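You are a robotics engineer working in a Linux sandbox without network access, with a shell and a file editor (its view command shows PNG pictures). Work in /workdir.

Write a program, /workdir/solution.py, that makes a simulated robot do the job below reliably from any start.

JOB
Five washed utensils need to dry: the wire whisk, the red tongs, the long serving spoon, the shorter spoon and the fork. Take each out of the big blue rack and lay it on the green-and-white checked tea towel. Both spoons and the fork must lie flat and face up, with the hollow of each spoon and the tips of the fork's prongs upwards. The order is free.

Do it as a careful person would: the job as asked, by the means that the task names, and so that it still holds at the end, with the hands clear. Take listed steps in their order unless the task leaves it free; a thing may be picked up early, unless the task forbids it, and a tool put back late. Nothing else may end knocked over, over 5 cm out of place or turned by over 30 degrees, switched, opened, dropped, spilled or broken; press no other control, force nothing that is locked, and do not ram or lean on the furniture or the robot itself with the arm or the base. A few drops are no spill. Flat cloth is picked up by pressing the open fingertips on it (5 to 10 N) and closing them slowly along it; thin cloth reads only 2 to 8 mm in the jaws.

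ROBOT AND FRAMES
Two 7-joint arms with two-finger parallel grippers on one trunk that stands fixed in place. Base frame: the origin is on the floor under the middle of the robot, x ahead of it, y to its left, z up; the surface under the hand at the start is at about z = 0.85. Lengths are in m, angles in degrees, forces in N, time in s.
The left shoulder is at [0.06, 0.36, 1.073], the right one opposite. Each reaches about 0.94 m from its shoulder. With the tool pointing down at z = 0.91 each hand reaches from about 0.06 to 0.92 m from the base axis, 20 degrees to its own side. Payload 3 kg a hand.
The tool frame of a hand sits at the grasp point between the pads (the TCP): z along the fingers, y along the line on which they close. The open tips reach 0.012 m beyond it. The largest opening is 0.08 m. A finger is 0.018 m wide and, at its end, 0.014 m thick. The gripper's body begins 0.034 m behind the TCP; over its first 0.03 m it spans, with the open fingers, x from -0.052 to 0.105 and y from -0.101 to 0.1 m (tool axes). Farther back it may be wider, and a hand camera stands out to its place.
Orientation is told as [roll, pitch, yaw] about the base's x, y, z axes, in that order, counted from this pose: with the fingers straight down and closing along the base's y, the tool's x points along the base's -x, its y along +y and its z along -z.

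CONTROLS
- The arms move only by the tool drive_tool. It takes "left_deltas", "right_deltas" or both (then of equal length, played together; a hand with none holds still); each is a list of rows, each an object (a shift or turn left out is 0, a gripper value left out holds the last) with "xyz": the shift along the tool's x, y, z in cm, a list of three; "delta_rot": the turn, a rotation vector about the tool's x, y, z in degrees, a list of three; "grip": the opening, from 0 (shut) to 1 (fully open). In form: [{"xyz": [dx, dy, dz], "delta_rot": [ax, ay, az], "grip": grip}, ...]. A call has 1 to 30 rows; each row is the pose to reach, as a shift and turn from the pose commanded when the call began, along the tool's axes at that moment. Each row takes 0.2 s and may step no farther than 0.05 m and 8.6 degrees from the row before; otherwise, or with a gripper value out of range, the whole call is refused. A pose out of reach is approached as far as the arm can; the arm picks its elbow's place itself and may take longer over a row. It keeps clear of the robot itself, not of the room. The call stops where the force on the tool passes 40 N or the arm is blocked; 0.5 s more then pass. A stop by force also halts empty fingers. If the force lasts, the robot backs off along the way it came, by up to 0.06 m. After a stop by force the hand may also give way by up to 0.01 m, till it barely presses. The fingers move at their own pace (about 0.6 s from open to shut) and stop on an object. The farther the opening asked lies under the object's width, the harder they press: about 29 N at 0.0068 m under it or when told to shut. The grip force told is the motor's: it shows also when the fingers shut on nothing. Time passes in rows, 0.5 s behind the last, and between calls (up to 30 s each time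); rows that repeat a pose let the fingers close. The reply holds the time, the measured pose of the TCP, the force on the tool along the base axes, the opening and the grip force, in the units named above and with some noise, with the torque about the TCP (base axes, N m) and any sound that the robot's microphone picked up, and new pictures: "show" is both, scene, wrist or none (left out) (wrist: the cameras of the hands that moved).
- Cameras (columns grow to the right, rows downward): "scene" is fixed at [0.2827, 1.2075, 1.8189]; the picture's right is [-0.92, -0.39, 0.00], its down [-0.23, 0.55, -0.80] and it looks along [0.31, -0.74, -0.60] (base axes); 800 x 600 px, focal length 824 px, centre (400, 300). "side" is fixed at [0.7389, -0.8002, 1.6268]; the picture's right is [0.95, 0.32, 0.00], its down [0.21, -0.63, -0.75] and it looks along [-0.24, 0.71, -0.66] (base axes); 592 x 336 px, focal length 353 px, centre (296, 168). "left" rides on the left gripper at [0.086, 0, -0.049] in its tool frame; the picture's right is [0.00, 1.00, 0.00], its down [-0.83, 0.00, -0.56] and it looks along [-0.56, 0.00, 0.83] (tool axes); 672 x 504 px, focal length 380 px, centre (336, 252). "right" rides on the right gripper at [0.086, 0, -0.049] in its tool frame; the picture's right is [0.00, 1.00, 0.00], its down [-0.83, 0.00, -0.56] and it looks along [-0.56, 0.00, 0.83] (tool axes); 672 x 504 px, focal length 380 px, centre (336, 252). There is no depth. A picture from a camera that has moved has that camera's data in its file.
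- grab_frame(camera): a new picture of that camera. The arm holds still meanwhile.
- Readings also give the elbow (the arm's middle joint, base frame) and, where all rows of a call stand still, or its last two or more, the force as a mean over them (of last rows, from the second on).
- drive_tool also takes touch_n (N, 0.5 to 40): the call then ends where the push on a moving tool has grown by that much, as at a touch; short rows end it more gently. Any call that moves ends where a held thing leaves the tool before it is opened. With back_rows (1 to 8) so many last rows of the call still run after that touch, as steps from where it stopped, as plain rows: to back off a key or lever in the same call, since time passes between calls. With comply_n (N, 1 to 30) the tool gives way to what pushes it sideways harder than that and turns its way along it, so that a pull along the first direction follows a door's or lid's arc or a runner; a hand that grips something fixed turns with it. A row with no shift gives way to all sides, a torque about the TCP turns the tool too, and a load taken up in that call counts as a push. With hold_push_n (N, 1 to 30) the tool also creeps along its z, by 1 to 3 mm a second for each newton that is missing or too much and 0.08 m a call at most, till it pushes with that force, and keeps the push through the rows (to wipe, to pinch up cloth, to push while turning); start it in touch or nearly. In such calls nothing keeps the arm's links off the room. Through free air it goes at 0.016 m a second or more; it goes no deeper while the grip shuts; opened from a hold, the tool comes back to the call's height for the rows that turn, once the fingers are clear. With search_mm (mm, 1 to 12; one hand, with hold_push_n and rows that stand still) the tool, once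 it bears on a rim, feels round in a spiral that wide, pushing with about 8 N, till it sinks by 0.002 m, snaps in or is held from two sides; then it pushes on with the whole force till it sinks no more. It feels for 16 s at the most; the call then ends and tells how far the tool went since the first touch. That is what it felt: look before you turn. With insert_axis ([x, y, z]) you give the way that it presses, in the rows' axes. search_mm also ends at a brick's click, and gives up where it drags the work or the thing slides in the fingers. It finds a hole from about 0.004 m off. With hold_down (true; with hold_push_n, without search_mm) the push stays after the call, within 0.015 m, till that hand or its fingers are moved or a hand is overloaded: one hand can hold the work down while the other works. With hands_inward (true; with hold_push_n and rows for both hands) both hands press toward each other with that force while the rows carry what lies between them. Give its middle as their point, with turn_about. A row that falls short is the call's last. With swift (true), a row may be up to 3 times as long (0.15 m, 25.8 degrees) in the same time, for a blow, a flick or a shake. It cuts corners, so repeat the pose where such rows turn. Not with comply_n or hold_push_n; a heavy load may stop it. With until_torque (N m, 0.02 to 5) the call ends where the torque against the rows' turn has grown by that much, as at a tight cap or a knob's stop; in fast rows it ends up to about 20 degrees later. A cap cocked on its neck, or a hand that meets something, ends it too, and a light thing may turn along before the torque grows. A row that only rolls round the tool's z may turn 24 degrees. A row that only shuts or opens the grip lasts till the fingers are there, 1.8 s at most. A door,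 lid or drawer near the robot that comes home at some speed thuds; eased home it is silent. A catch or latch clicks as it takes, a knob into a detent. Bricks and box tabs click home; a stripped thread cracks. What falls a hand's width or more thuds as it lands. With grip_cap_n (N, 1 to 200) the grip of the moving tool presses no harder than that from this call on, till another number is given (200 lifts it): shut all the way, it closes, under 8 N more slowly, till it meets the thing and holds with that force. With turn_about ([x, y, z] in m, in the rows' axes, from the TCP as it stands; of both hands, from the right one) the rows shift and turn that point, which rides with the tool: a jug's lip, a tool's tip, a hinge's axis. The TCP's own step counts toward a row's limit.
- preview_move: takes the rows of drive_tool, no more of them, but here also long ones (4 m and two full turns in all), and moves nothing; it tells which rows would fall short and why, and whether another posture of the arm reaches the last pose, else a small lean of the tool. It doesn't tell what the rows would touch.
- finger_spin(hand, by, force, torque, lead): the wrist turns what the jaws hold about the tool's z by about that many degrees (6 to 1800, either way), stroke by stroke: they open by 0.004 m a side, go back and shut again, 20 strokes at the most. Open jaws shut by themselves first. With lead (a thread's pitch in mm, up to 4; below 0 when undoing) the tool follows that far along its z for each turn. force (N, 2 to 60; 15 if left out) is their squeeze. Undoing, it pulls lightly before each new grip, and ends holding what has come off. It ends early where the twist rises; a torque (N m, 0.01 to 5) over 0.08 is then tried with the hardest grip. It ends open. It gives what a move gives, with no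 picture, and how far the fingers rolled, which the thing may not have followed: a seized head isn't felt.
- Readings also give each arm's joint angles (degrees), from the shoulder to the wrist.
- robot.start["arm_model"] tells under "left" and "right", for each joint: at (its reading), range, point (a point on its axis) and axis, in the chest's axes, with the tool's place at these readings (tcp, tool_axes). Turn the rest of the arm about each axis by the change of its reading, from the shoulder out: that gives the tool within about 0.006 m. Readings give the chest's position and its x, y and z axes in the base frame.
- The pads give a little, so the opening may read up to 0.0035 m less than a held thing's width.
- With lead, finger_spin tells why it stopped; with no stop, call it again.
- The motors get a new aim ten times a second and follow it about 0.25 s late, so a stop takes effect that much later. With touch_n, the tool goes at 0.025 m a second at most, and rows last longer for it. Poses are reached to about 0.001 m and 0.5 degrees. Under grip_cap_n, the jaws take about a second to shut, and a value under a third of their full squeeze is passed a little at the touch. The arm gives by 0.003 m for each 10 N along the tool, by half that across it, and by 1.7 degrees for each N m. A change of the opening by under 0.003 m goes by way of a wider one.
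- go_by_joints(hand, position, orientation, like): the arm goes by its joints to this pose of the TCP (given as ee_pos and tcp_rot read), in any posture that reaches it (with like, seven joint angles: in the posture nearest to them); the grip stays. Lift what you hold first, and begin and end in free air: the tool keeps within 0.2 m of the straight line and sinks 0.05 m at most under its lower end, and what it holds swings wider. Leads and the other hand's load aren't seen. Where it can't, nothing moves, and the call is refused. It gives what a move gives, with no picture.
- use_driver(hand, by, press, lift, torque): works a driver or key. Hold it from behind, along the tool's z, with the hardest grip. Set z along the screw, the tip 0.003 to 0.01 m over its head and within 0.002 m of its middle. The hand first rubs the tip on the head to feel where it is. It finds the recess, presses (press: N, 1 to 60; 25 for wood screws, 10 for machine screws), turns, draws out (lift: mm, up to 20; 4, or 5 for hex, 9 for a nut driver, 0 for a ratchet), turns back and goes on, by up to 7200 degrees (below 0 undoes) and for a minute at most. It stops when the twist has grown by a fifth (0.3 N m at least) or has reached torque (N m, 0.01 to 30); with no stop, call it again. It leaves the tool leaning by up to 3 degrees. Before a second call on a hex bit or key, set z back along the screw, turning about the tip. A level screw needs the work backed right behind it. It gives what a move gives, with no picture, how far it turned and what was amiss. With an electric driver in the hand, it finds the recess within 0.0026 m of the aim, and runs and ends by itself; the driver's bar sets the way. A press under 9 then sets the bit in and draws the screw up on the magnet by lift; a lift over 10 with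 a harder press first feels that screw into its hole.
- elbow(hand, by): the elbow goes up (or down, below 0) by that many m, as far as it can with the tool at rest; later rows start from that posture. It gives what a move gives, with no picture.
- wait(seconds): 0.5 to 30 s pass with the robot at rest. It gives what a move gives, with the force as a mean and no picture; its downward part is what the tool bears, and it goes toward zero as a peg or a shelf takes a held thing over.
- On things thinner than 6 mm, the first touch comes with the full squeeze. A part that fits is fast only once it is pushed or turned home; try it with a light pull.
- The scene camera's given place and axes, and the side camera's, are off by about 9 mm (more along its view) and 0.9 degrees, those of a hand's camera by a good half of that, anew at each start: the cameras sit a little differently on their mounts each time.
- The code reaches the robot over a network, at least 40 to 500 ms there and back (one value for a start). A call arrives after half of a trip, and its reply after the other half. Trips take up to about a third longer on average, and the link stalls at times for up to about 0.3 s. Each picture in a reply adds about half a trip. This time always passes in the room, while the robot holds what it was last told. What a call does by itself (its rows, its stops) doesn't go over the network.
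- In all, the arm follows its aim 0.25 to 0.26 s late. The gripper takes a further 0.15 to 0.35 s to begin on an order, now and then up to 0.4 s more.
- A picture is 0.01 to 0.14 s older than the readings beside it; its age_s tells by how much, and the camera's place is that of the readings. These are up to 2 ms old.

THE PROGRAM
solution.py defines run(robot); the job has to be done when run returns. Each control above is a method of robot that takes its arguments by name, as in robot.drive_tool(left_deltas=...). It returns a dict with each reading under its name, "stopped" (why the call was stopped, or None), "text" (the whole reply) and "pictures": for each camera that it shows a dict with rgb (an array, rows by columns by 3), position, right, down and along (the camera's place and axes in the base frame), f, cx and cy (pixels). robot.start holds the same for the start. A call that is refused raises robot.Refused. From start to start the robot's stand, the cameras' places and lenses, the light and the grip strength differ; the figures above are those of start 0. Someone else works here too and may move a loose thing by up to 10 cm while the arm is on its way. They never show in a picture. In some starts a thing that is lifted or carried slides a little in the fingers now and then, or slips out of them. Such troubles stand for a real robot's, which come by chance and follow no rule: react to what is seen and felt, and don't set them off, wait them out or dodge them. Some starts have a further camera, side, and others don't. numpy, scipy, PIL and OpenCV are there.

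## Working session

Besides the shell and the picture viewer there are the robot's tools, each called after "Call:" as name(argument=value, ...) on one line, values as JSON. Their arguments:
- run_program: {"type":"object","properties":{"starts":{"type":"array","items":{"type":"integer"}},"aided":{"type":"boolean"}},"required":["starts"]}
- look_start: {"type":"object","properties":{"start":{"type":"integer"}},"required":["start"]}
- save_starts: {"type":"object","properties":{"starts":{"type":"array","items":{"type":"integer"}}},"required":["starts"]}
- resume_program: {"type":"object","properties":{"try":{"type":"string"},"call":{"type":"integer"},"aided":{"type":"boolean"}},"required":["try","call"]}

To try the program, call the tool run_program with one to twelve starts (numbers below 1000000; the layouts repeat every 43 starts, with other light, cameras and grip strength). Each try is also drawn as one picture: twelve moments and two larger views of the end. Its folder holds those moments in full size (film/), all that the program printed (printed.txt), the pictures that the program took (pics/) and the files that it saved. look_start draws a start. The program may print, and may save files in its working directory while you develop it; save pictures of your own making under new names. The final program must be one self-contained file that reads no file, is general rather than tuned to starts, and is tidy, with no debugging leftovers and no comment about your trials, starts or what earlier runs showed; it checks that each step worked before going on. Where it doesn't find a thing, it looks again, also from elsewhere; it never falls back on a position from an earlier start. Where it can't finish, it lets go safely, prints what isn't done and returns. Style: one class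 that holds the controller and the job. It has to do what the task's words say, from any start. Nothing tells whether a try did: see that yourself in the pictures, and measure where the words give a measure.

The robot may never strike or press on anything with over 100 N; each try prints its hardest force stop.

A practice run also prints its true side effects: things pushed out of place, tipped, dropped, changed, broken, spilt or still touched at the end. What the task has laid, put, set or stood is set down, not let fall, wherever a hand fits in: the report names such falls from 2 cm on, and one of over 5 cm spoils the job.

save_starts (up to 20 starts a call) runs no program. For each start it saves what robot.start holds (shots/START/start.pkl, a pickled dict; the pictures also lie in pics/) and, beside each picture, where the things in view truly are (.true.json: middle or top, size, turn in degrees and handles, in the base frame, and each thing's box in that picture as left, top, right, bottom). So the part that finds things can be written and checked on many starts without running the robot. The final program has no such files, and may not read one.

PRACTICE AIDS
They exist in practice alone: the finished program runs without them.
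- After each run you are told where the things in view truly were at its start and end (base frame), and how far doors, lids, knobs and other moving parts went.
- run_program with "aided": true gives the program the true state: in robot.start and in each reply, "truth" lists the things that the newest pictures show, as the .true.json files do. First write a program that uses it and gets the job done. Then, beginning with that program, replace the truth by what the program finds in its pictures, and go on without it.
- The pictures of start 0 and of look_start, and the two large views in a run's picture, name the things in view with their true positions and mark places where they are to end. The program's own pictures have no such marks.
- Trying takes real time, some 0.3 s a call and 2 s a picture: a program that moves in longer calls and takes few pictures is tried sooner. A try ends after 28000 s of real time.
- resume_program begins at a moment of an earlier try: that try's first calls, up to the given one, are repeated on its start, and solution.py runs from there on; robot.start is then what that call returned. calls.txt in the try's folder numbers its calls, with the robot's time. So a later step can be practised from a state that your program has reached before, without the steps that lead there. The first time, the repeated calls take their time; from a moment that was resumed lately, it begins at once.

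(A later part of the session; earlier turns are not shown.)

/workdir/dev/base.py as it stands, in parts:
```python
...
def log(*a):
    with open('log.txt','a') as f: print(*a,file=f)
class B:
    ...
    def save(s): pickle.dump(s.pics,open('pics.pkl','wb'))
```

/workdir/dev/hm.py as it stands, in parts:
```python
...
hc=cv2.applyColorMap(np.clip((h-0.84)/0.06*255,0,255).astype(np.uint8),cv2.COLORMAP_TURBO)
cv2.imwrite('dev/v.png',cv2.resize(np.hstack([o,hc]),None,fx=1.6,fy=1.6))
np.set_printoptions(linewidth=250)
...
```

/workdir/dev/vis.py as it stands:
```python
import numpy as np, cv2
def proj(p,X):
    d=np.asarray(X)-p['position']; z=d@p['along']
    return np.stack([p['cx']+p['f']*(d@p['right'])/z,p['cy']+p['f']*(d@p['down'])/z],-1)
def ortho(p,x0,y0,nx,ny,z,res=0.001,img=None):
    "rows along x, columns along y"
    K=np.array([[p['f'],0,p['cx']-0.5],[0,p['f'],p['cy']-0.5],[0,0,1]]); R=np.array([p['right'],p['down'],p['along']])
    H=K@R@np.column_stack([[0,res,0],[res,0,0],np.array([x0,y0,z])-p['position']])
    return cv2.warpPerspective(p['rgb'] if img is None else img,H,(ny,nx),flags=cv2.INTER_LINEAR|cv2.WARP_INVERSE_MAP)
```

```bash
cd /workdir; cat > dev/ba.py <<'E'
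import pickle,sys,time; sys.path.insert(0,'dev')
from vis import *
from scipy.spatial.transform import Rotation as Rot
from scipy.optimize import least_squares
np.set_printoptions(precision=4,suppress=True,linewidth=200)
def fix(p,m):
    q=dict(p); A=np.array([p['right'],p['down'],p['along']])
    q['position']=p['position']+m[:3]@A
    q['right'],q['down'],q['along']=Rot.from_rotvec(m[3:]).as_matrix()@A
    return q
def calib(P,c,z=0.855,verbose=False):
    m=np.zeros(6); x0,y0=c[0]-0.24,c[1]-0.26; nx,ny=480,520
    for it in range(2):
        V=[fix(p,m) for p in P]; G=[]
        for v in V:
            o=ortho(v,x0,y0,nx,ny,z).astype(np.float32)+8
            g=np.log(o[...,0]); g=cv2.GaussianBlur(g,(0,0),0.8)-cv2.GaussianBlur(g,(0,0),12)
            G.append(np.clip(128+g*200,0,255).astype(np.uint8))
            if len(G)==1: green=cv2.erode(cv2.morphologyEx((o[...,1]>1.15*np.maximum(o[...,0],o[...,2])).astype(np.uint8),cv2.MORPH_CLOSE,np.ones((41,41))),np.ones((9,9)))
        pts=cv2.goodFeaturesToTrack(G[0],400,0.03,7,mask=green,blockSize=7)
        rays=[];ok=[]
        for v,g in zip(V,G):
            s=cv2.minMaxLoc(cv2.matchTemplate(g[75:-75,55:-55],G[0][100:-100,80:-80],cv2.TM_CCOEFF_NORMED))
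            sh=np.float32(s[3])-25
            kw=dict(winSize=(17,17),maxLevel=1,flags=cv2.OPTFLOW_USE_INITIAL_FLOW)
            q,st,err=cv2.calcOpticalFlowPyrLK(G[0],g,pts,pts+sh,**kw)
            back,st2,_=cv2.calcOpticalFlowPyrLK(g,G[0],q,q-sh,**kw)
            ok.append((st[:,0]>0)&(np.linalg.norm(back-pts,axis=2)[:,0]<0.5)&(err[:,0]<14))
            X=np.c_[x0+q[:,0,1]*.001,y0+q[:,0,0]*.001,np.full(len(q),z)]
            d=(X-v['position'])@np.array([v['right'],v['down'],v['along']]).T; rays.append(d/np.linalg.norm(d,axis=1)[:,None])
            if verbose: print(sh,round(s[1],2),ok[-1].sum())
        ok=np.array(ok); keep=ok.sum(0)>=3; ok=ok[:,keep]; rays=np.array(rays)[:,keep]
        def res(m,ret=False):
            V=[fix(p,m) for p in P]; C=np.array([v['position'] for v in V])
            D=np.array([r@np.array([v['right'],v['down'],v['along']]) for r,v in zip(rays,V)])
            N=(np.eye(3)-D[...,:,None]*D[...,None,:])*ok[...,None,None]
            X=np.linalg.solve(N.sum(0),np.einsum('vpij,vj->pi',N,C)[...,None])[...,0]
            if ret: return X
            return np.r_[np.einsum('vpij,vpj->vpi',N,X-C[:,None])[ok].ravel()/0.0004,m/0.005]
        r=least_squares(res,m,loss='cauchy',x_scale=0.005); m=r.x
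        X=res(m,True)
        if verbose: print(it,m[:3]*1000,np.degrees(m[3:]),'med',np.median(np.abs(r.fun))*0.4,'z',np.percentile(X[:,2],[10,25,50]))
    return m
if __name__=='__main__':
  for r,c in (('007_start3',(0.524,0.2)),('007_start26',(0.424,0))):
    P=pickle.load(open(f'runs/{r}/pics.pkl','rb'))
    m=calib(P[:7],c,verbose=True)
    np.save(f'runs/{r}/mount.npy',m)
    for sub in ([1,0,3,5],[1,0,2,3],[1,3,4,6],[3,0,5]):
        m2=calib([P[i] for i in sub],c); print(sub,m2[:3]*1000,np.degrees(m2[3:]))
E
python3 dev/ba.py; cut -c1-170 runs/007_start3/log.txt | head -9
```

```text
[0. 0.] 1.0 239
[0. 0.] 0.98 233
[0. 0.] 0.86 230
[1. 0.] 0.81 230
[ 1. -1.] 0.78 230
[ 1. -1.] 0.74 232
[ 1. -1.] 0.74 226
0 [  2.7187 -39.7086  71.1159] [ 5.4089  2.3012 -0.164 ] med 0.12002634352527211 z [0.8628 0.8681 0.8751]
[0. 0.] 1.0 158
[0. 0.] 0.96 152
[ 0. -1.] 0.72 147
[ 1. -1.] 0.62 148
[ 1. -1.] 0.56 149
[1. 0.] 0.48 146
[1. 0.] 0.46 146
1 [  1.2586 -37.2969  71.3411] [ 4.9031  2.0086 -0.1523] med 0.1228051191907722 z [0.8634 0.8697 0.8757]
[1, 0, 3, 5] [ -5.1771 -50.5868 166.0811] [7.7129 3.0215 0.0037]
[1, 0, 2, 3] [ -1.0229   2.1491 242.3389] [-15.3208  -0.0381   8.0716]
[1, 3, 4, 6] [39.0497 15.3415 -3.2366] [  7.4701  13.6499 -17.6654]
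[3, 0, 5] [-13.3073 -37.219  109.5043] [ 4.7905 -0.1544 -0.0264]
[0. 0.] 1.0 213
[ 0. -2.] 0.77 171
[ 0. -9.] 0.57 152
[ -6. -14.] 0.38 115
[-15. -13.] 0.51 139
[-21.  -6.] 0.67 158
[-21.  -6.] 0.77 189
0 [ -8.2624   1.204  -19.4724] [0.0335 0.3331 0.1966] med 0.07362774233220715 z [0.854  0.8552 0.8595]
[0. 0.] 1.0 246
[ 0. -1.] 0.83 198
[ 1. -1.] 0.66 178
[ 1. -1.] 0.43 133
[ 1. -1.] 0.59 164
[ 0. -1.] 0.75 183
[ 0. -1.] 0.86 216
1 [ -8.2611   1.2656 -19.637 ] [0.0289 0.3395 0.1711] med 0.07320176246600543 z [0.8538 0.8551 0.8588]
[1, 0, 3, 5] [-7.45   -2.3265  0.4414] [-0.0478  0.4149  0.1159]
[1, 0, 2, 3] [-8.1399 -1.9403 -4.1298] [0.0411 0.2512 0.3222]
[1, 3, 4, 6] [-7.3469 -7.5822 21.465 ] [ 0.0592  0.4037 -0.1294]
[3, 0, 5] [ -8.2105  11.0147 -68.4253] [ 0.0075  0.5511 -0.1368]
towel [0.494 0.2   1.167] [0.4931, 0.1999, 1.1677] [0.0, 5.0, 0.1] [37.3, 37.3, 25.0, 52.4, -10.6, 95.6, 57.1]
towel [0.575 0.2   1.164] [0.5122, 0.1987, 1.1661] [0.1, 8.5, 0.1] [41.1, 49.2, 23.3, 30.8, -10.7, 106.8, 54.7]
towel [0.522 0.198 1.169] [0.5117, 0.1971, 1.1657] [0.0, 8.5, 3.6] [42.4, 50.9, 22.0, 27.2, -10.6, 109.0, 50.8]
towel [0.524 0.197 1.169] [0.5109, 0.1964, 1.1638] [-0.1, 8.6, 5.1] [43.1, 48.6, 17.4, 31.0, -6.7, 107.2, 48.6]
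towel [0.507 0.217 1.168] [0.5107, 0.196, 1.1648] [-0.1, 8.5, 6.4] [43.8, 49.7, 16.6, 28.7, -6.5, 108.5, 47.2]
towel [0.473 0.2   1.164] [0.5092, 0.195, 1.163] [-0.6, 8.6, 10.1] [44.7, 51.7, 16.6, 25.1, -7.7, 110.7, 43.4]
towel [0.411 0.2   1.147] [0.5052, 0.1933, 1.1625] [-1.2, 8.7, 14.1] [45.5, 52.6, 16.6, 23.3, -8.8, 112.4, 39.5]
rack [ 0.54  -0.239  1.262] [0.5399, -0.2385, 1.2625] [0.1, 21.9, 89.7] [12.3, -6.6, 9.8, 98.3, -19.2, 96.5, -68.6]
rack [ 0.601 -0.3    1.262] [0.6012, -0.2997, 1.2629] [0.1, 21.9, 0.2] [5.0, 17.0, 0.6, 64.7, 2.2, 120.0, 6.1]
```

```bash
cd /workdir
cat > dev/main.py <<'E'
"""Takes five washed utensils out of the blue rack and lays them on the checked tea towel."""
import itertools

import cv2
import numpy as np
from scipy.optimize import least_squares
from scipy.spatial.transform import Rotation

# ---- The robot (lengths in m, angles in degrees) ----
TOOL_DOWN = np.diag([-1.0, 1.0, -1.0])
SHOULDER = {"left": np.array([0.06, 0.36, 1.073]), "right": np.array([0.06, -0.36, 1.073])}
WRIST_REACH = 0.695
CAMERA_ON_TOOL = np.array([0.086, 0.0, -0.049])
GAZE = np.radians(22.0)  # from the tool's z to the middle of what the fingers leave in view
MAX_OPENING = 0.08
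FINGERTIP = 0.012
COUNTER_Z = 0.85
TRAVEL_Z = 1.03


def rotation(angles):
    """The tool's axes for (yaw, pitch, roll)."""
    return Rotation.from_euler("ZYX", angles, degrees=True).as_matrix() @ TOOL_DOWN


def heading(yaw):
    """The level unit vector at this yaw."""
    return np.array([np.cos(np.radians(yaw)), np.sin(np.radians(yaw)), 0.0])


def wrap(angle, low=-180.0, period=360.0):
    return (angle - low) % period + low


def azimuth(hand, position):
    return np.degrees(np.arctan2(position[1] - SHOULDER[hand][1], position[0] - SHOULDER[hand][0]))


def wrist_yaw(hand, position, yaw):
    """The same yaw, counted as the wrist joint reaches it at this position."""
    return wrap(yaw, azimuth(hand, position) + (-135.0 if hand == "right" else -225.0))


def stretch(hand, position, angles):
    """The distance from the shoulder to the wrist that a tool pose needs."""
    axis = rotation(angles)[:, 2]
    arm = position - 0.207 * axis - SHOULDER[hand]
    return np.hypot(np.linalg.norm(np.cross(arm, axis)) - 0.088, arm @ axis)


def viewing_pose(target, eye, yaw):
    """The tool pose at which a hand camera at `eye` has `target` in the middle of its free view."""
    ray = (target - eye) / np.linalg.norm(target - eye)
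    roll = np.arcsin(ray @ heading(yaw + 90) / np.cos(GAZE))
    pitch = np.arctan2(np.tan(GAZE), np.cos(roll)) - np.arctan2(ray @ heading(yaw), -ray[2])
    angles = np.array([yaw, np.degrees(pitch), np.degrees(roll)])
    return eye - rotation(angles) @ CAMERA_ON_TOOL, angles


# ---- Pictures ----
def remount(view, mount):
    """The view with its camera shifted and turned by `mount`, given in the camera's axes."""
    return dict(view, position=view["position"] + mount[:3] @ view["axes"],
                axes=Rotation.from_rotvec(mount[3:]).as_matrix() @ view["axes"])


def project(view, points):
    local = (points - view["position"]) @ view["axes"].T
    return local[..., :2] / np.maximum(local[..., 2:], 1e-3) * view["f"] + view["centre"]


def sample(view, image, points):
    """The values of an image of this view at points in the room; NaN outside of it."""
    pixels = project(view, points).astype(np.float32)
    return cv2.remap(image, pixels, None, cv2.INTER_LINEAR, borderValue=(np.nan,) * 4)


def plane(centre, yaw, half_size, cell):
    """A level grid of points whose first index runs along `yaw`."""
    along, across = (np.arange(-round(half / cell), round(half / cell) + 1) * cell for half in half_size)
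    return centre + along[:, None, None] * heading(yaw) + across[None, :, None] * heading(yaw + 90)


def make_view(picture):
    """A picture as logarithms of its colours, with its camera's data."""
    return {"colour": np.log(picture["rgb"].astype(np.float32) + 12.0),
            "position": np.array(picture["position"]),
            "axes": np.array([picture["right"], picture["down"], picture["along"]]),
            "f": picture["f"], "centre": np.array([picture["cx"], picture["cy"]]) - 0.5}


def tint(colour, channel):
    """How far one colour channel exceeds both others."""
    return colour[..., channel] - np.maximum(colour[..., channel - 1], colour[..., channel - 2])


def largest_patch(mask, gap):
    """The largest region of a mask once gaps of so many cells are closed."""
    mask = cv2.morphologyEx(mask.astype(np.uint8), cv2.MORPH_OPEN, np.ones((2, 2)))
    mask = cv2.morphologyEx(np.pad(mask, gap), cv2.MORPH_CLOSE, np.ones((gap, gap)))[gap:-gap, gap:-gap]
    count, labels, stats, _ = cv2.connectedComponentsWithStats(mask)
    return labels == 1 + np.argmax(stats[1:, cv2.CC_STAT_AREA]) if count > 1 else mask > 0


def texture(view, points):
    """The local contrast of the red channel, in which the towel's stripes are darkest."""
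    red = sample(view, np.ascontiguousarray(view["colour"][..., 0]), points)
    seen = np.isfinite(red)
    red = np.where(seen, red, np.nanmean(red))
    return cv2.GaussianBlur(red, (0, 0), 0.8) - cv2.GaussianBlur(red, (0, 0), 10), seen


def fit_mount(views, centre):
    """How the camera truly sits on the hand: the mount with which all rays to the towel's checks meet."""
    mount = np.zeros(6)
    grid = plane(centre, 0.0, (0.23, 0.27), 0.001)
    for _ in range(2):
        placed = [remount(view, mount) for view in views]
        images = [np.clip(128 + 200 * texture(view, grid)[0], 0, 255).astype(np.uint8) for view in placed]
        cloth = largest_patch(tint(sample(placed[0], placed[0]["colour"], grid), 1) > 0.12, 41)
        corners = cv2.goodFeaturesToTrack(images[0], 400, 0.03, 7, blockSize=7,
                                          mask=cv2.erode(cloth.astype(np.uint8), np.ones((9, 9))))
        rays, good = [], []
        for view, image in zip(placed, images):
            likeness = cv2.matchTemplate(image[30:-30, 30:-30], images[0][60:-60, 60:-60], cv2.TM_CCOEFF_NORMED)
            shift = np.float32(cv2.minMaxLoc(likeness)[3]) - 30
            flow = dict(winSize=(17, 17), maxLevel=1, flags=cv2.OPTFLOW_USE_INITIAL_FLOW)
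            there, found, error = cv2.calcOpticalFlowPyrLK(images[0], image, corners, corners + shift, **flow)
            back = cv2.calcOpticalFlowPyrLK(image, images[0], there, there - shift, **flow)[0]
            good.append(((found > 0) & (error < 14) & (np.linalg.norm(back - corners, axis=2) < 0.5))[:, 0])
            ray = (grid[0, 0] + np.pad(there[:, 0, ::-1], ((0, 0), (0, 1))) * 0.001 - view["position"]) @ view["axes"].T
            rays.append(ray / np.linalg.norm(ray, axis=1, keepdims=True))
        shared = np.sum(good, axis=0) >= 3
        rays, good = np.array(rays)[:, shared], np.array(good)[:, shared]

        def misses(trial):
            moved = [remount(view, trial) for view in views]
            eyes = np.array([view["position"] for view in moved])
            ways = rays @ np.array([view["axes"] for view in moved])
            aside = (np.eye(3) - ways[..., :, None] * ways[..., None, :]) * good[..., None, None]
            spots = np.linalg.solve(aside.sum(0), np.einsum("vpij,vj->pi", aside, eyes)[..., None])[..., 0]
            return np.append(np.einsum("vpij,vpj->vpi", aside, spots - eyes[:, None])[good] / 0.0004, trial / 0.005)

        mount = least_squares(misses, mount, loss="soft_l1", f_scale=0.5, x_scale=0.005).x
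    return mount


class DryingJob:
    def __init__(self, robot):
        self.robot = robot
        self.state = robot.start
        self.mount = {"left": np.zeros(6), "right": np.zeros(6)}

    # ---- Moving ----
    def pose(self, hand):
        position = np.array(self.state[hand + "_ee_pos"])
        roll, pitch, yaw = self.state[hand + "_tcp_rot"]
        return position, np.array([wrist_yaw(hand, position, yaw), pitch, roll])

    def opening(self, hand):
        return self.state[hand + "_gripper_width"]

    def move(self, hand, position=None, angles=None, opening=None, step=0.04, rest=1, **options):
        """Drives the tool straight to a pose; tells whether it got there without a stop."""
        start, start_angles = self.pose(hand)
        position = start if position is None else np.asarray(position, float)
        angles = start_angles if angles is None else np.array([wrist_yaw(hand, position, angles[0]), *angles[1:]])
        count = int(max(np.linalg.norm(position - start) / step, np.abs(angles - start_angles).sum() / 7.5)) + 1
        shares = np.append(np.arange(1, count + 1) / count, np.ones(rest))
        origin, axes = start, rotation(start_angles)
        for part in np.array_split(shares, (len(shares) - 1) // 22 + 1):
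            path = [(start + share * (position - start), rotation(start_angles + share * (angles - start_angles)))
                    for share in part]
            rows = [{"xyz": (100 * (point - origin) @ axes).tolist(),
                     "delta_rot": Rotation.from_matrix(axes.T @ turned).as_rotvec(degrees=True).tolist()}
                    for point, turned in path]
            if opening is not None:
                rows[0]["grip"] = min(opening / MAX_OPENING, 1.0)
            self.state = self.robot.drive_tool(**{hand + "_deltas": rows}, **options)
            origin, axes = path[-1]
            if self.state["stopped"] or np.linalg.norm(self.pose(hand)[0] - origin) > 0.025:
                return False
        return np.linalg.norm(self.pose(hand)[0] - position) < 0.008

    def travel(self, hand, position, angles, opening=None):
        """Goes to a pose above everything that stands on the way."""
        here = self.pose(hand)[0]
        if here[2] < TRAVEL_Z - 0.01:
            self.move(hand, [*here[:2], TRAVEL_Z], rest=0)
        if position[2] < TRAVEL_Z and not self.move(hand, [*position[:2], TRAVEL_Z], angles, opening, rest=0):
            return False
        return self.move(hand, position, angles, opening)

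    # ---- Looking ----
    def picture(self, hand):
        """A new view from a hand's camera, with the fingers blanked out."""
        view = remount(make_view(self.robot.grab_frame(camera=hand)["pictures"][hand]), self.mount[hand])
        position, angles = self.pose(hand)
        slack = 0.002 if self.mount[hand].any() else 0.012
        inner = self.opening(hand) / 2
        for side in (-1, 1):
            outline = [(x * (0.01 + slack), side * (inner + y), z)
                       for x in (-1, 1) for z, outer in ((FINGERTIP + slack, 0.015), (-0.034, 0.032))
                       for y in (-slack, outer + slack)]
            pixels = project(view, position + np.array(outline) @ rotation(angles).T)
            cv2.fillConvexPoly(view["colour"], cv2.convexHull(pixels.astype(np.int32)), (np.nan,) * 3)
        return view

    def look(self, target, offset, yaw, hand="right"):
        """A view of a point from this offset, or from as near to that as the arm reaches."""
        eye = target + offset
        while stretch(hand, *viewing_pose(target, eye, yaw)) > WRIST_REACH and eye[0] > 0.2:
            eye = eye - 0.01 * heading(azimuth(hand, eye))
        self.travel(hand, *viewing_pose(target, eye, yaw), opening=MAX_OPENING)
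        return self.picture(hand)

    def look_around(self, centre):
        """Views of the towel from different places and turns of the wrist."""
        out = azimuth("right", centre)
        stations = ((0, -0.04, 0.0, 0.0), (0, -0.14, 0.07, 0.04), (0, -0.14, -0.08, -0.04),
                    (70, -0.03, -0.08, 0.0), (140, -0.10, 0.06, 0.04), (140, 0.02, -0.04, -0.04))
        return [self.look(centre + aim * heading(out + 90),
                          ahead * heading(out) + (aside - aim) * heading(out + 90) + [0, 0, 0.37], out + turn)
                for turn, ahead, aside, aim in stations]
E
cat > dev/harness.py <<'E'


# ======== practice harness ========
import pickle as _pk, time as _time, traceback as _tb
_LOG = []
def log(*a):
    with open('log.txt', 'a') as f: print(*a, file=f)
class _Rec:
    def __init__(s, robot):
        s._r = robot; s.start = robot.start; s.Refused = robot.Refused; s.calls = [('start', {}, robot.start)]
    def __getattr__(s, name):
        def call(**kw):
            out = getattr(s._r, name)(**kw); s.calls.append((name, kw, out))
            if out.get('stopped') and 'as much as was asked' not in out['stopped']: log('  STOP', len(s.calls) - 1, out['stopped'][:90])
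            return out
        return call
def _recorded(fn):
    def run(robot):
        rec = _Rec(robot)
        try: fn(rec)
        except Exception: log(_tb.format_exc()); raise
        finally:
            for _, _, out in rec.calls:
                for p in (out.get('pictures') or {}).values():
                    p['jpg'] = cv2.imencode('.png', p['rgb'], [cv2.IMWRITE_PNG_COMPRESSION, 1])[1]; del p['rgb']
            _pk.dump(rec.calls, open('rec.pkl', 'wb'))
    return run
E
cat > dev/exp1.py <<'E'
@_recorded
def run(robot):
    j=DryingJob(robot)
    T={t['name']:t for t in robot.start['truth']}
    rk=np.array([*T['blue cup rack']['centre'][:2],0.868]); tw=np.array([*T['checked tea towel']['centre'][:2],0.855])
    j.move('left',[0.35,0.55,1.25],[0,0,0])
    V=j.look_around(tw)
    j.mount['right']=m=fit_mount(V,tw); log(m[:3]*1000,np.degrees(m[3:])); np.save('mount.npy',m)
    j.look(rk,np.array([0,0,0.48]),90)
    for dx in (-0.105,0.0,0.105):
        j.look(rk+[dx,0.02,0],np.array([0,0,0.24]),0)
        j.look(rk+[dx,0.02,0],np.array([-0.15,0,0.2]),0)
    for dx in (0.105,0.0,-0.105):
        j.look(rk+[dx,0.02,0],np.array([0.13,0,0.22]),180)
E
cat dev/main.py dev/harness.py dev/exp1.py > solution.py
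cat > dev/rec.py <<'E'
import pickle,cv2,numpy as np
def load(d):
    C=pickle.load(open(d+'/rec.pkl','rb'))
    for _,_,o in C:
        for p in (o.get('pictures') or {}).values(): p['rgb']=cv2.imdecode(p.pop('jpg'),cv2.IMREAD_COLOR)
    return C
def pics(d):
    out=[]; last=None
    for i,(n,kw,o) in enumerate(load(d)):
        if n=='grab_frame':
            p=o['pictures'][kw['camera']]; p.update(call=i,cam=kw['camera'],state=last,truth={t['name']:t for t in o.get('truth') or []}); out.append(p)
        elif 'right_ee_pos' in o: last=o
    return out
E
cat > dev/pm.py <<'E'
import sys; sys.path.insert(0,'dev')
from rec import *
P=pics(sys.argv[1]); cols=int(sys.argv[2]); idx=[int(a) for a in sys.argv[3:]] or range(len(P))
ims=[]; w=min(672,1700//cols)
for i in idx:
    im=cv2.resize(P[i]['rgb'],(w,w*3//4),interpolation=cv2.INTER_AREA)[:,:,::-1].copy(); cv2.putText(im,f"{i} c{P[i]['call']}",(5,20),0,0.7,(0,255,255),2); ims.append(im)
while len(ims)%cols: ims.append(ims[0]*0)
cv2.imwrite('dev/v.png',np.vstack([np.hstack(ims[i:i+cols]) for i in range(0,len(ims),cols)]))
E
```

```text
(no output)
```

Call:
run_program(starts=[3,26], aided=true)

```text
start 3: the program ran to its end; ended at 63 s after 34 calls; force stops 0; side effects: none; picture: runs/008_start3/film.png
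truly, at the start (base frame, m): whisk middle [0.68, -0.28, 0.89], turned -90.0 degrees; checked tea towel middle [0.524, 0.2, 0.858]; tongs middle [0.625, -0.275, 0.878], turned -90.0 degrees; serving spoon middle [0.54, -0.28, 0.874], turned -90.0 degrees; spoon middle [0.47, -0.28, 0.872], turned -90.0 degrees; fork middle [0.4, -0.28, 0.874], turned -90.0 degrees; blue cup rack middle [0.54, -0.3, 0.901], turned -90.0 degrees; tumbler middle [0.84, 0.25, 0.896], turned -90.0 degrees; espresso cup middle [0.83, 0.1, 0.878], turned -110.0 degrees; mug middle [0.88, 0.402, 0.897], turned -90.0 degrees; wine glass middle [0.89, -0.01, 0.952], turned -90.0 degrees; milk pan middle [0.68, 0.64, 0.899], turned 90.0 degrees; middle bench drawer middle [0.468, 0.21, 0.713], slid to 0.0 (shut 0.0, open 0.4)
truly, at the end (base frame, m): whisk middle [0.68, -0.28, 0.89], turned -90.0 degrees; checked tea towel middle [0.524, 0.2, 0.858]; tongs middle [0.625, -0.275, 0.878], turned -90.0 degrees; serving spoon middle [0.54, -0.28, 0.874], turned -90.0 degrees; spoon middle [0.47, -0.28, 0.872], turned -90.0 degrees; fork middle [0.4, -0.28, 0.874], turned -90.0 degrees; blue cup rack middle [0.54, -0.3, 0.901], turned -90.0 degrees; right bench drawer middle [0.468, -0.283, 0.713], slid to 0.0 (shut 0.0, open 0.4)
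truly, parts that move: middle bench drawer slides from 0 (shut) to 400 (open) mm: 0 at the start, 0 to 0 on the way, 0 at the end; right bench drawer slides from 0 (shut) to 400 (open) mm: 0 at the start, 0 to 0 on the way, 0 at the end

start 26: the program ran to its end; ended at 50 s after 34 calls; force stops 0; side effects: none; picture: runs/008_start26/film.png
truly, at the start (base frame, m): whisk middle [0.58, -0.48, 0.89], turned -90.0 degrees; checked tea towel middle [0.424, 0.0, 0.858]; tongs middle [0.525, -0.475, 0.878], turned -90.0 degrees; serving spoon middle [0.44, -0.48, 0.874], turned -90.0 degrees; spoon middle [0.37, -0.48, 0.872], turned -90.0 degrees; fork middle [0.3, -0.48, 0.874], turned -90.0 degrees; blue cup rack middle [0.44, -0.5, 0.901], turned -90.0 degrees; tumbler middle [0.74, 0.05, 0.896], turned -90.0 degrees
truly, at the end (base frame, m): whisk middle [0.58, -0.48, 0.89], turned -90.0 degrees; checked tea towel middle [0.424, 0.0, 0.858]; tongs middle [0.525, -0.475, 0.878], turned -90.0 degrees; serving spoon middle [0.44, -0.48, 0.874], turned -90.0 degrees; spoon middle [0.37, -0.48, 0.872], turned -90.0 degrees; fork middle [0.3, -0.48, 0.874], turned -90.0 degrees; blue cup rack middle [0.44, -0.5, 0.901], turned -90.0 degrees; right bench drawer middle [0.368, -0.483, 0.713], slid to 0.0 (shut 0.0, open 0.4); tea-stained mug middle [0.512, 0.56, 0.897], turned 85.0 degrees
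truly, parts that move: middle bench drawer slides from 0 (shut) to 400 (open) mm: 0 at the start, 0 to 0 on the way, 0 at the end; right bench drawer slides from 0 (shut) to 400 (open) mm: 0 at the start, 0 to 0 on the way, 0 at the end; spray bottle trigger turns from 0 (shut) to 20 (open) degrees: -0 at the start, -0 to -0 on the way, -0 at the end
```

```bash
cd /workdir; cat runs/008_*/log.txt | tail -20; python3 dev/pm.py runs/008_start3 4 0 1 3 4 5 6 7 8 9 10 13 15
```

```text
[-9.57844466 -3.50213166  3.02171941] [ 0.04412134 -0.06036942  0.88377416]
[-2.26523413 -1.68471688  3.3388551 ] [-0.11656157 -0.09629185 -0.4413616 ]
```

View /workdir/dev/v.png

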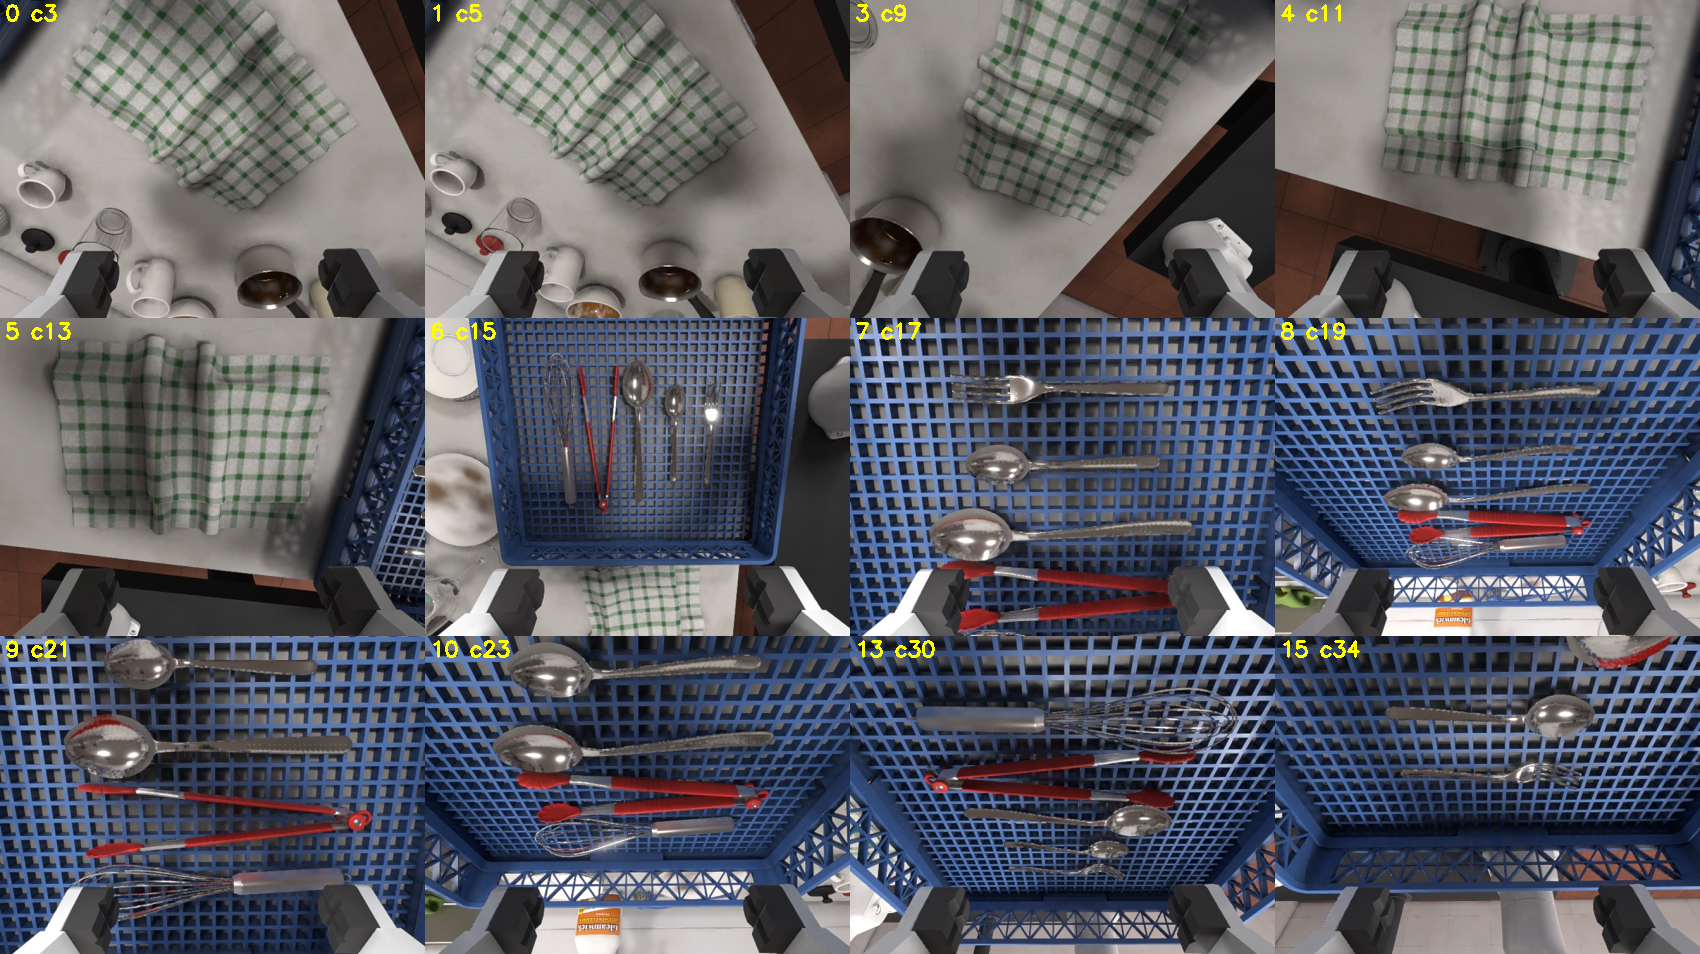

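```bash
cd /workdir; cat > dev/t1.py <<'E'
import sys; sys.path.insert(0,'dev')
from rec import *; from main import *; import main
np.set_printoptions(precision=2,suppress=True,linewidth=200)
for d in ('runs/008_start3','runs/008_start26'):
    P=pics(d); tw=np.array([*P[0]['truth']['checked tea towel']['centre'][:2],0.855])
    V=[make_view(p) for p in P[:6]]
    ls=main.least_squares
    for loss,fs in (('soft_l1',0.5),('cauchy',0.5),('cauchy',1.0)):
        def f(fun,x0,**kw):
            r=ls(fun,x0,loss='soft_l1',f_scale=0.5,x_scale=0.005); r=ls(fun,r.x,loss=loss,f_scale=fs,x_scale=0.005); f.r=r; return r
        main.least_squares=f
        m=fit_mount(V,tw); print(loss,m[:3]*1000,np.degrees(m[3:]),len(f.r.fun)//3,np.percentile(np.abs(f.r.fun),[50,90,99])*0.4)
    for sub in ([0,1,2,3,4],[0,1,2,4,5],[0,2,3,4,5],[1,2,3,4,5],[0,1,3,4,5]):
        m=fit_mount([V[i] for i in sub],tw); print(sub,m[:3]*1000,np.degrees(m[3:]),np.percentile(np.abs(f.r.fun),[50,90,99])*0.4)
    main.least_squares=ls
    for p in P[:6]:
        s=p['state']; R=rotation(s['right_tcp_rot'][::-1]); print(R.T@(p['position']-s['right_ee_pos'])*1000,p['age_s'],s['right_tcp_rot'])
E
python3 dev/t1.py
```

```text
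soft_l1 [-2.3  -1.68  3.39] [-0.12 -0.1  -0.44] 975 [0.08 0.24 0.61]
cauchy [-2.33 -1.62  3.3 ] [-0.12 -0.11 -0.44] 972 [0.08 0.24 0.62]
cauchy [-2.29 -1.69  3.44] [-0.12 -0.1  -0.45] 981 [0.08 0.24 0.63]
[0, 1, 2, 3, 4] [-2.54 -1.51  3.42] [-0.14 -0.15 -0.35] [0.08 0.25 0.56]
[0, 1, 2, 4, 5] [-2.29 -1.63  3.11] [-0.12 -0.11 -0.42] [0.09 0.25 0.59]
[0, 2, 3, 4, 5] [-2.25 -1.92  4.39] [-0.14 -0.03 -0.7 ] [0.06 0.18 0.48]
[1, 2, 3, 4, 5] [-2.32 -1.48  3.26] [-0.14 -0.11 -0.44] [0.07 0.17 0.32]
[0, 1, 3, 4, 5] [-2.24 -1.61  3.54] [-0.13 -0.11 -0.37] [0.08 0.24 0.49]
[ 84.71  -0.48 -49.61] 0.036 [-0.3, 4.0, 50.3]
[ 85.18  -0.96 -49.31] 0.053 [-4.3, 1.6, 50.5]
[ 84.96  -0.1  -49.23] 0.052 [6.2, 1.2, 50.5]
[ 86.23  -0.92 -49.12] 0.035 [-3.3, 8.5, 120.2]
[ 87.24  -0.54 -48.44] 0.029 [-8.3, 35.7, -170.1]
[ 86.71  -0.33 -49.63] 0.037 [2.4, 19.7, -169.5]
soft_l1 [-9.55 -3.48  2.99] [ 0.04 -0.05  0.88] 917 [0.12 0.36 0.76]
cauchy [-9.46 -3.34  3.07] [ 0.02 -0.05  0.88] 914 [0.11 0.37 0.78]
cauchy [-9.51 -3.48  2.91] [ 0.04 -0.05  0.88] 940 [0.11 0.36 0.76]
[0, 1, 2, 3, 4] [-10.02  -3.38   2.02] [ 0.05 -0.1   0.83] [0.13 0.35 0.7 ]
[0, 1, 2, 4, 5] [-9.34 -3.64  3.59] [ 0.04 -0.01  0.82] [0.11 0.35 0.68]
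[0, 2, 3, 4, 5] [-9.64 -3.22  2.73] [-0.   -0.01  0.7 ] [0.11 0.34 0.69]
[1, 2, 3, 4, 5] [-8.78 -2.85  1.44] [0.01 0.01 0.98] [0.09 0.25 0.5 ]
[0, 1, 3, 4, 5] [-9.   -3.6   3.93] [0.04 0.01 1.02] [0.08 0.28 0.66]
[ 84.72   0.18 -49.38] 0.114 [0.1, 15.9, 44.9]
[ 85.04  -0.81 -49.18] 0.101 [-4.7, 1.3, 44.4]
[ 84.48  -0.07 -49.25] 0.109 [6.2, 1.4, 44.6]
[ 86.41  -1.04 -49.35] 0.12 [-0.2, 9.1, 114.8]
[ 87.07  -0.3  -48.49] 0.116 [-8.1, 35.8, -175.4]
[ 87.12  -0.62 -49.07] 0.113 [2.1, 19.6, -175.2]
```

```bash
cd /workdir; cat > dev/t1.py <<'E'
import sys; sys.path.insert(0,'dev')
from rec import *; from main import *; import main
np.set_printoptions(precision=2,suppress=True,linewidth=200)
CA=np.array([[0,1,0],[-np.cos(.5966),0,-np.sin(.5966)],[-np.sin(.5966),0,np.cos(.5966)]])
for d in ('runs/008_start3','runs/008_start26'):
    P=pics(d); tw=np.array([*P[0]['truth']['checked tea towel']['centre'][:2],0.855])
    ls=main.least_squares
    def f(fun,x0,**kw):
        r=ls(fun,x0,**kw); f.r=r; return r
    main.least_squares=f
    for mode in (0,1,2):
        V=[make_view(p) for p in P[:6]]
        for v,p in zip(V,P):
            s=p['state']; R=rotation(s['right_tcp_rot'][::-1])
            if mode: v['position']=s['right_ee_pos']+R@CAMERA_ON_TOOL
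            if mode==2: v['axes']=CA@R.T
        m=fit_mount(V,tw); print(mode,m[:3]*1000,np.degrees(m[3:]),len(f.r.fun)//3,np.percentile(np.abs(f.r.fun),[50,90,99])*0.4)
    for p in P:
        s=p['state']; R=rotation(s['right_tcp_rot'][::-1]); A=np.array([p['right'],p['down'],p['along']])
        print((p['position']-s['right_ee_pos']-R@CAMERA_ON_TOOL)*1000,Rotation.from_matrix(A.T@CA@R.T).as_rotvec(degrees=True),s['right_ee_pos'])
    main.least_squares=ls
E
python3 dev/t1.py
```

```text
0 [-2.3  -1.68  3.39] [-0.12 -0.1  -0.44] 975 [0.08 0.24 0.61]
1 [-2.26 -1.51  3.09] [-0.15 -0.06 -0.44] 968 [0.1  0.26 0.68]
2 [-2.08 -1.13  1.55] [-0.14 -0.02 -0.55] 1028 [0.06 0.19 0.5 ]
[1.21 0.71 0.52] [-0.01  0.09 -0.02] [0.4993, 0.1693, 1.1715]
[1.25 0.04 0.36] [-0.02  0.08 -0.01] [0.4385, 0.2001, 1.1748]
[0.76 0.72 0.2 ] [-0.05  0.05 -0.04] [0.5453, 0.11, 1.171]
[0.89 0.28 0.21] [ 0.01  0.09 -0.1 ] [0.517, 0.1826, 1.1653]
[1.16 0.83 0.34] [-0.05  0.1  -0.09] [0.372, 0.1595, 1.1359]
[0.39 0.43 0.82] [ 0.01  0.02 -0.07] [0.5047, 0.1772, 1.149]
[1.   0.68 0.15] [-0.1   0.08  0.08] [0.5402, -0.2381, 1.2706]
[1.12 0.61 0.26] [-0.05  0.02  0.05] [0.4951, -0.28, 1.0305]
[1.21 0.62 0.26] [-0.06  0.07 -0.06] [0.3814, -0.2815, 1.0421]
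[0.24 0.7  0.13] [ 0.04 -0.13 -0.04] [0.6008, -0.2804, 1.0306]
[1.24 0.53 0.56] [-0.02  0.1  -0.01] [0.488, -0.2788, 1.0413]
[0.88 0.96 0.95] [ 0.   -0.02 -0.01] [0.7038, -0.2808, 1.031]
[1.31 0.46 0.26] [0.   0.22 0.04] [0.5905, -0.2793, 1.0425]
[ 0.88  0.5  -0.13] [ 0.01  0.14 -0.13] [0.6842, -0.28, 1.0523]
[0.8  0.11 0.45] [-0.07  0.12 -0.07] [0.5755, -0.2796, 1.0532]
[ 1.66  0.28 -0.21] [-0.08  0.22  0.03] [0.4738, -0.2806, 1.0506]
0 [-9.55 -3.48  2.99] [ 0.04 -0.05  0.88] 917 [0.12 0.36 0.76]
1 [-8.44 -3.3   0.82] [0.07 0.14 0.73] 972 [0.12 0.36 0.71]
2 [-7.47 -2.62  1.21] [-0.04  0.35  0.43] 910 [0.14 0.39 0.75]
[0.82 1.07 0.01] [ 0.03 -0.04 -0.18] [0.4452, 0.0208, 1.1533]
[1.25 0.11 0.23] [-0.11  0.02 -0.07] [0.3365, 0.0098, 1.1729]
[1.15 1.   0.2 ] [-0.08 -0.13 -0.04] [0.4384, -0.0931, 1.1766]
[1.09 0.12 0.42] [-0.02 -0.03 -0.1 ] [0.4284, -0.0084, 1.1619]
[1.11 0.46 0.25] [-0.05 -0.02 -0.05] [0.2685, -0.0224, 1.137]
[0.99 0.71 0.42] [-0.04 -0.03 -0.1 ] [0.4011, -0.0222, 1.1475]
[0.93 0.92 0.56] [-0.1  -0.07  0.  ] [0.4403, -0.4387, 1.2755]
[1.15 0.94 0.35] [-0.1  -0.11 -0.05] [0.3967, -0.4817, 1.0265]
[1.   0.75 1.1 ] [-0.14  0.06 -0.04] [0.2786, -0.4785, 1.043]
[0.75 0.78 0.34] [-0.07 -0.05 -0.11] [0.5022, -0.484, 1.0306]
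[ 1.36  0.37 -0.01] [0.01 0.01 0.03] [0.3847, -0.4782, 1.0445]
[0.35 0.55 0.95] [-0.06 -0.11 -0.16] [0.6077, -0.4762, 1.0306]
[0.99 0.07 0.3 ] [-0.    0.01  0.02] [0.4866, -0.483, 1.0416]
[1.16 0.4  0.4 ] [-0.07 -0.01 -0.06] [0.5861, -0.4789, 1.0525]
[1.19 0.87 0.57] [-0.08  0.01 -0.06] [0.477, -0.4787, 1.0518]
[1.   0.36 0.35] [-0.04  0.01 -0.1 ] [0.3711, -0.482, 1.0538]
```

```bash
cd /workdir; cat > dev/t2.py <<'E'
import sys; sys.path.insert(0,'dev')
from rec import *; from main import *
np.set_printoptions(precision=1,suppress=True,linewidth=200)
for d in ('runs/008_start26',):
    C=load(d); s=C[0][2]; p=np.array(s['right_ee_pos']); R=rotation(s['right_tcp_rot'][::-1])
    for n,kw,o in C[1:]:
        if n=='drive_tool' and 'right_deltas' in kw:
            r=kw['right_deltas'][-1]; p=p+R@r['xyz']/100; R=R@Rotation.from_rotvec(r['delta_rot'],degrees=True).as_matrix()
            print(len(kw['right_deltas']),(o['right_ee_pos']-p)*1000,Rotation.from_matrix(rotation(o['right_tcp_rot'][::-1])@R.T).as_rotvec(degrees=True))
E
python3 dev/t2.py
cat > dev/t3.py <<'E'
import sys; sys.path.insert(0,'dev')
from rec import *; from main import *
rows=[]
d='runs/008_start3'; P=pics(d); m=np.load(d+'/mount.npy'); V=[remount(make_view(p),m) for p in P]
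T=P[6]['truth']
def strip(n,i,z=0.863,dx=0):
    c=np.array([T[n]['centre'][0]+dx,T[n]['centre'][1],z]); g=plane(c,-90,(0.15,0.04),0.00025).transpose(1,0,2).copy()
    im=np.nan_to_num(np.exp(sample(V[i],V[i]['colour'],g))-12); im=np.clip(im*1.4,0,255).astype(np.uint8)[:,:,::-1].copy()
    for k in range(0,1201,40): cv2.line(im,(k,0),(k,14 if k%200==0 else 6),(0,255,255),1)
    for k in range(0,321,40): cv2.line(im,(0,k),(14,k),(0,255,255),1)
    im[160,::8]=(0,255,0)
    cv2.putText(im,f"{n} v{i} eye {np.round((V[i]['position']-c)*1000)}",(20,310),0,0.6,(0,255,255),1)
    return im
a=eval(sys.argv[1])
cv2.imwrite('dev/v.png',np.vstack([strip(*x) for x in a]))
E
python3 dev/t3.py "[('fork',7,0.87),('spoon',7,0.87),('serving spoon',9,0.87),('whisk',11,0.877)]"
```

```text
13 [ 0.3  0.1 -1.2] [0.  0.1 0.2]
4 [-1.5  1.4 -2.2] [ 0.   0.1 -0.1]
5 [-0.5  0.1 -0. ] [ 0.   0.1 -0.2]
13 [ 1.4 -0.5 -1.3] [-0.1 -0.  -0. ]
15 [1.  1.5 0.3] [ 0.1 -0.  -0. ]
5 [-0.1  0.7 -2.1] [ 0.1 -0.   0.1]
15 [1.  0.4 2.1] [ 0.2 -0.  -0.3]
13 [ 1.1 -0.1 -1.9] [ 0.   0.1 -0. ]
6 [-0.9  1.4 -1.5] [-0.  -0.1  0.2]
7 [-0.1 -2.  -0.7] [ 0. -0.  0.]
6 [-1.1 -0.2  1. ] [ 0.   0.  -0.2]
7 [0.2 2.9 1.1] [-0.1  0.1  0.2]
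6 [-3.8 -0.5  0.3] [ 0.1 -0.1 -0.4]
13 [0.  1.2 0.7] [0.2 0.1 0.3]
13 [-0.4  0.   0.6] [ 0.1  0.2 -0.1]
4 [-1.   1.5  0.4] [-0.  -0.2  0.1]
4 [-2.6 -0.6  1.6] [ 0.1 -0.2  0.2]
```

View /workdir/dev/v.png

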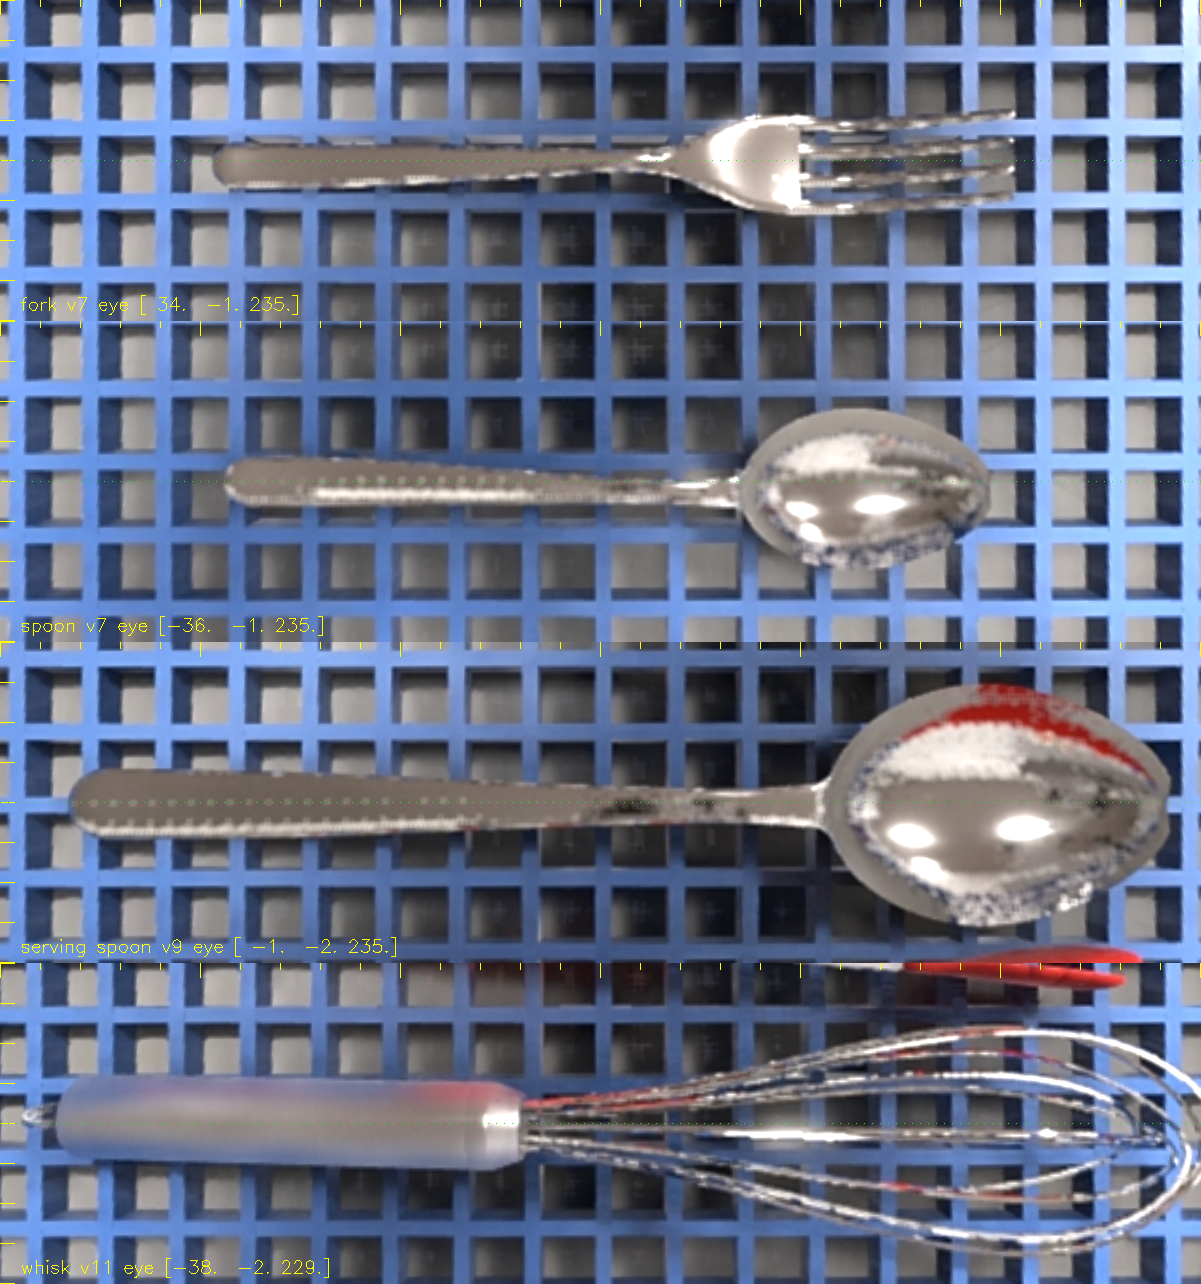

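```bash
cd /workdir; cat > dev/t4.py <<'E'
import sys; sys.path.insert(0,'dev')
from rec import *; from main import *
d='runs/008_start3'; P=pics(d); m=np.load(d+'/mount.npy'); V=[remount(make_view(p),m) for p in P]
T=P[6]['truth']
def strip(n,i,dx=0):
    c=np.array([T[n]['centre'][0]+dx,T[n]['centre'][1],0.863])
    s=np.arange(-600,601)*0.00025; h=np.arange(200,-81,-1)*0.00025
    g=c+s[None,:,None]*heading(-90)+h[:,None,None]*[0,0,1]
    im=np.nan_to_num(np.exp(sample(V[i],V[i]['colour'],g))-12); im=np.clip(im*1.4,0,255).astype(np.uint8)[:,:,::-1].copy()
    for k in range(0,1201,40): cv2.line(im,(k,0),(k,14 if k%200==0 else 6),(0,255,255),1)
    for k in (200,160,120): im[k,::6]=(0,255,0)
    cv2.putText(im,f"{n} v{i} eye {np.round((V[i]['position']-c)*1000)}",(20,270),0,0.6,(0,255,255),1)
    return im
a=eval(sys.argv[1])
cv2.imwrite('dev/v.png',np.vstack([strip(*x) for x in a]))
E
python3 dev/t4.py "[('fork',14),('spoon',8),('spoon',13),('serving spoon',8),('serving spoon',13)]"; cp dev/v.png dev/v2.png; python3 - <<'E'
import sys; sys.path.insert(0,'dev')
from rec import *; from main import *
d='runs/008_start3'; P=pics(d); m=np.load(d+'/mount.npy'); V=[remount(make_view(p),m) for p in P]
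out=[]
for i,z in ((9,0.885),(11,0.885)):
    g=plane(np.array([0.607,-0.275,z]),-90,(0.15,0.05),0.00025).transpose(1,0,2).copy()
    im=np.nan_to_num(np.exp(sample(V[i],V[i]['colour'],g))-12); im=np.clip(im*1.4,0,255).astype(np.uint8)[:,:,::-1].copy()
    for k in range(0,1201,40): cv2.line(im,(k,0),(k,14 if k%200==0 else 6),(0,255,255),1)
    for k in range(0,401,40): cv2.line(im,(0,k),(14,k),(0,255,255),1)
    im[200,::8]=(0,255,0); out.append(im); print(V[i]['position'])
cv2.imwrite('dev/v.png',np.vstack(out))
E
```

```text
[ 0.53923939 -0.28196205  1.10518322]
[ 0.64235387 -0.28234565  1.10596952]
```

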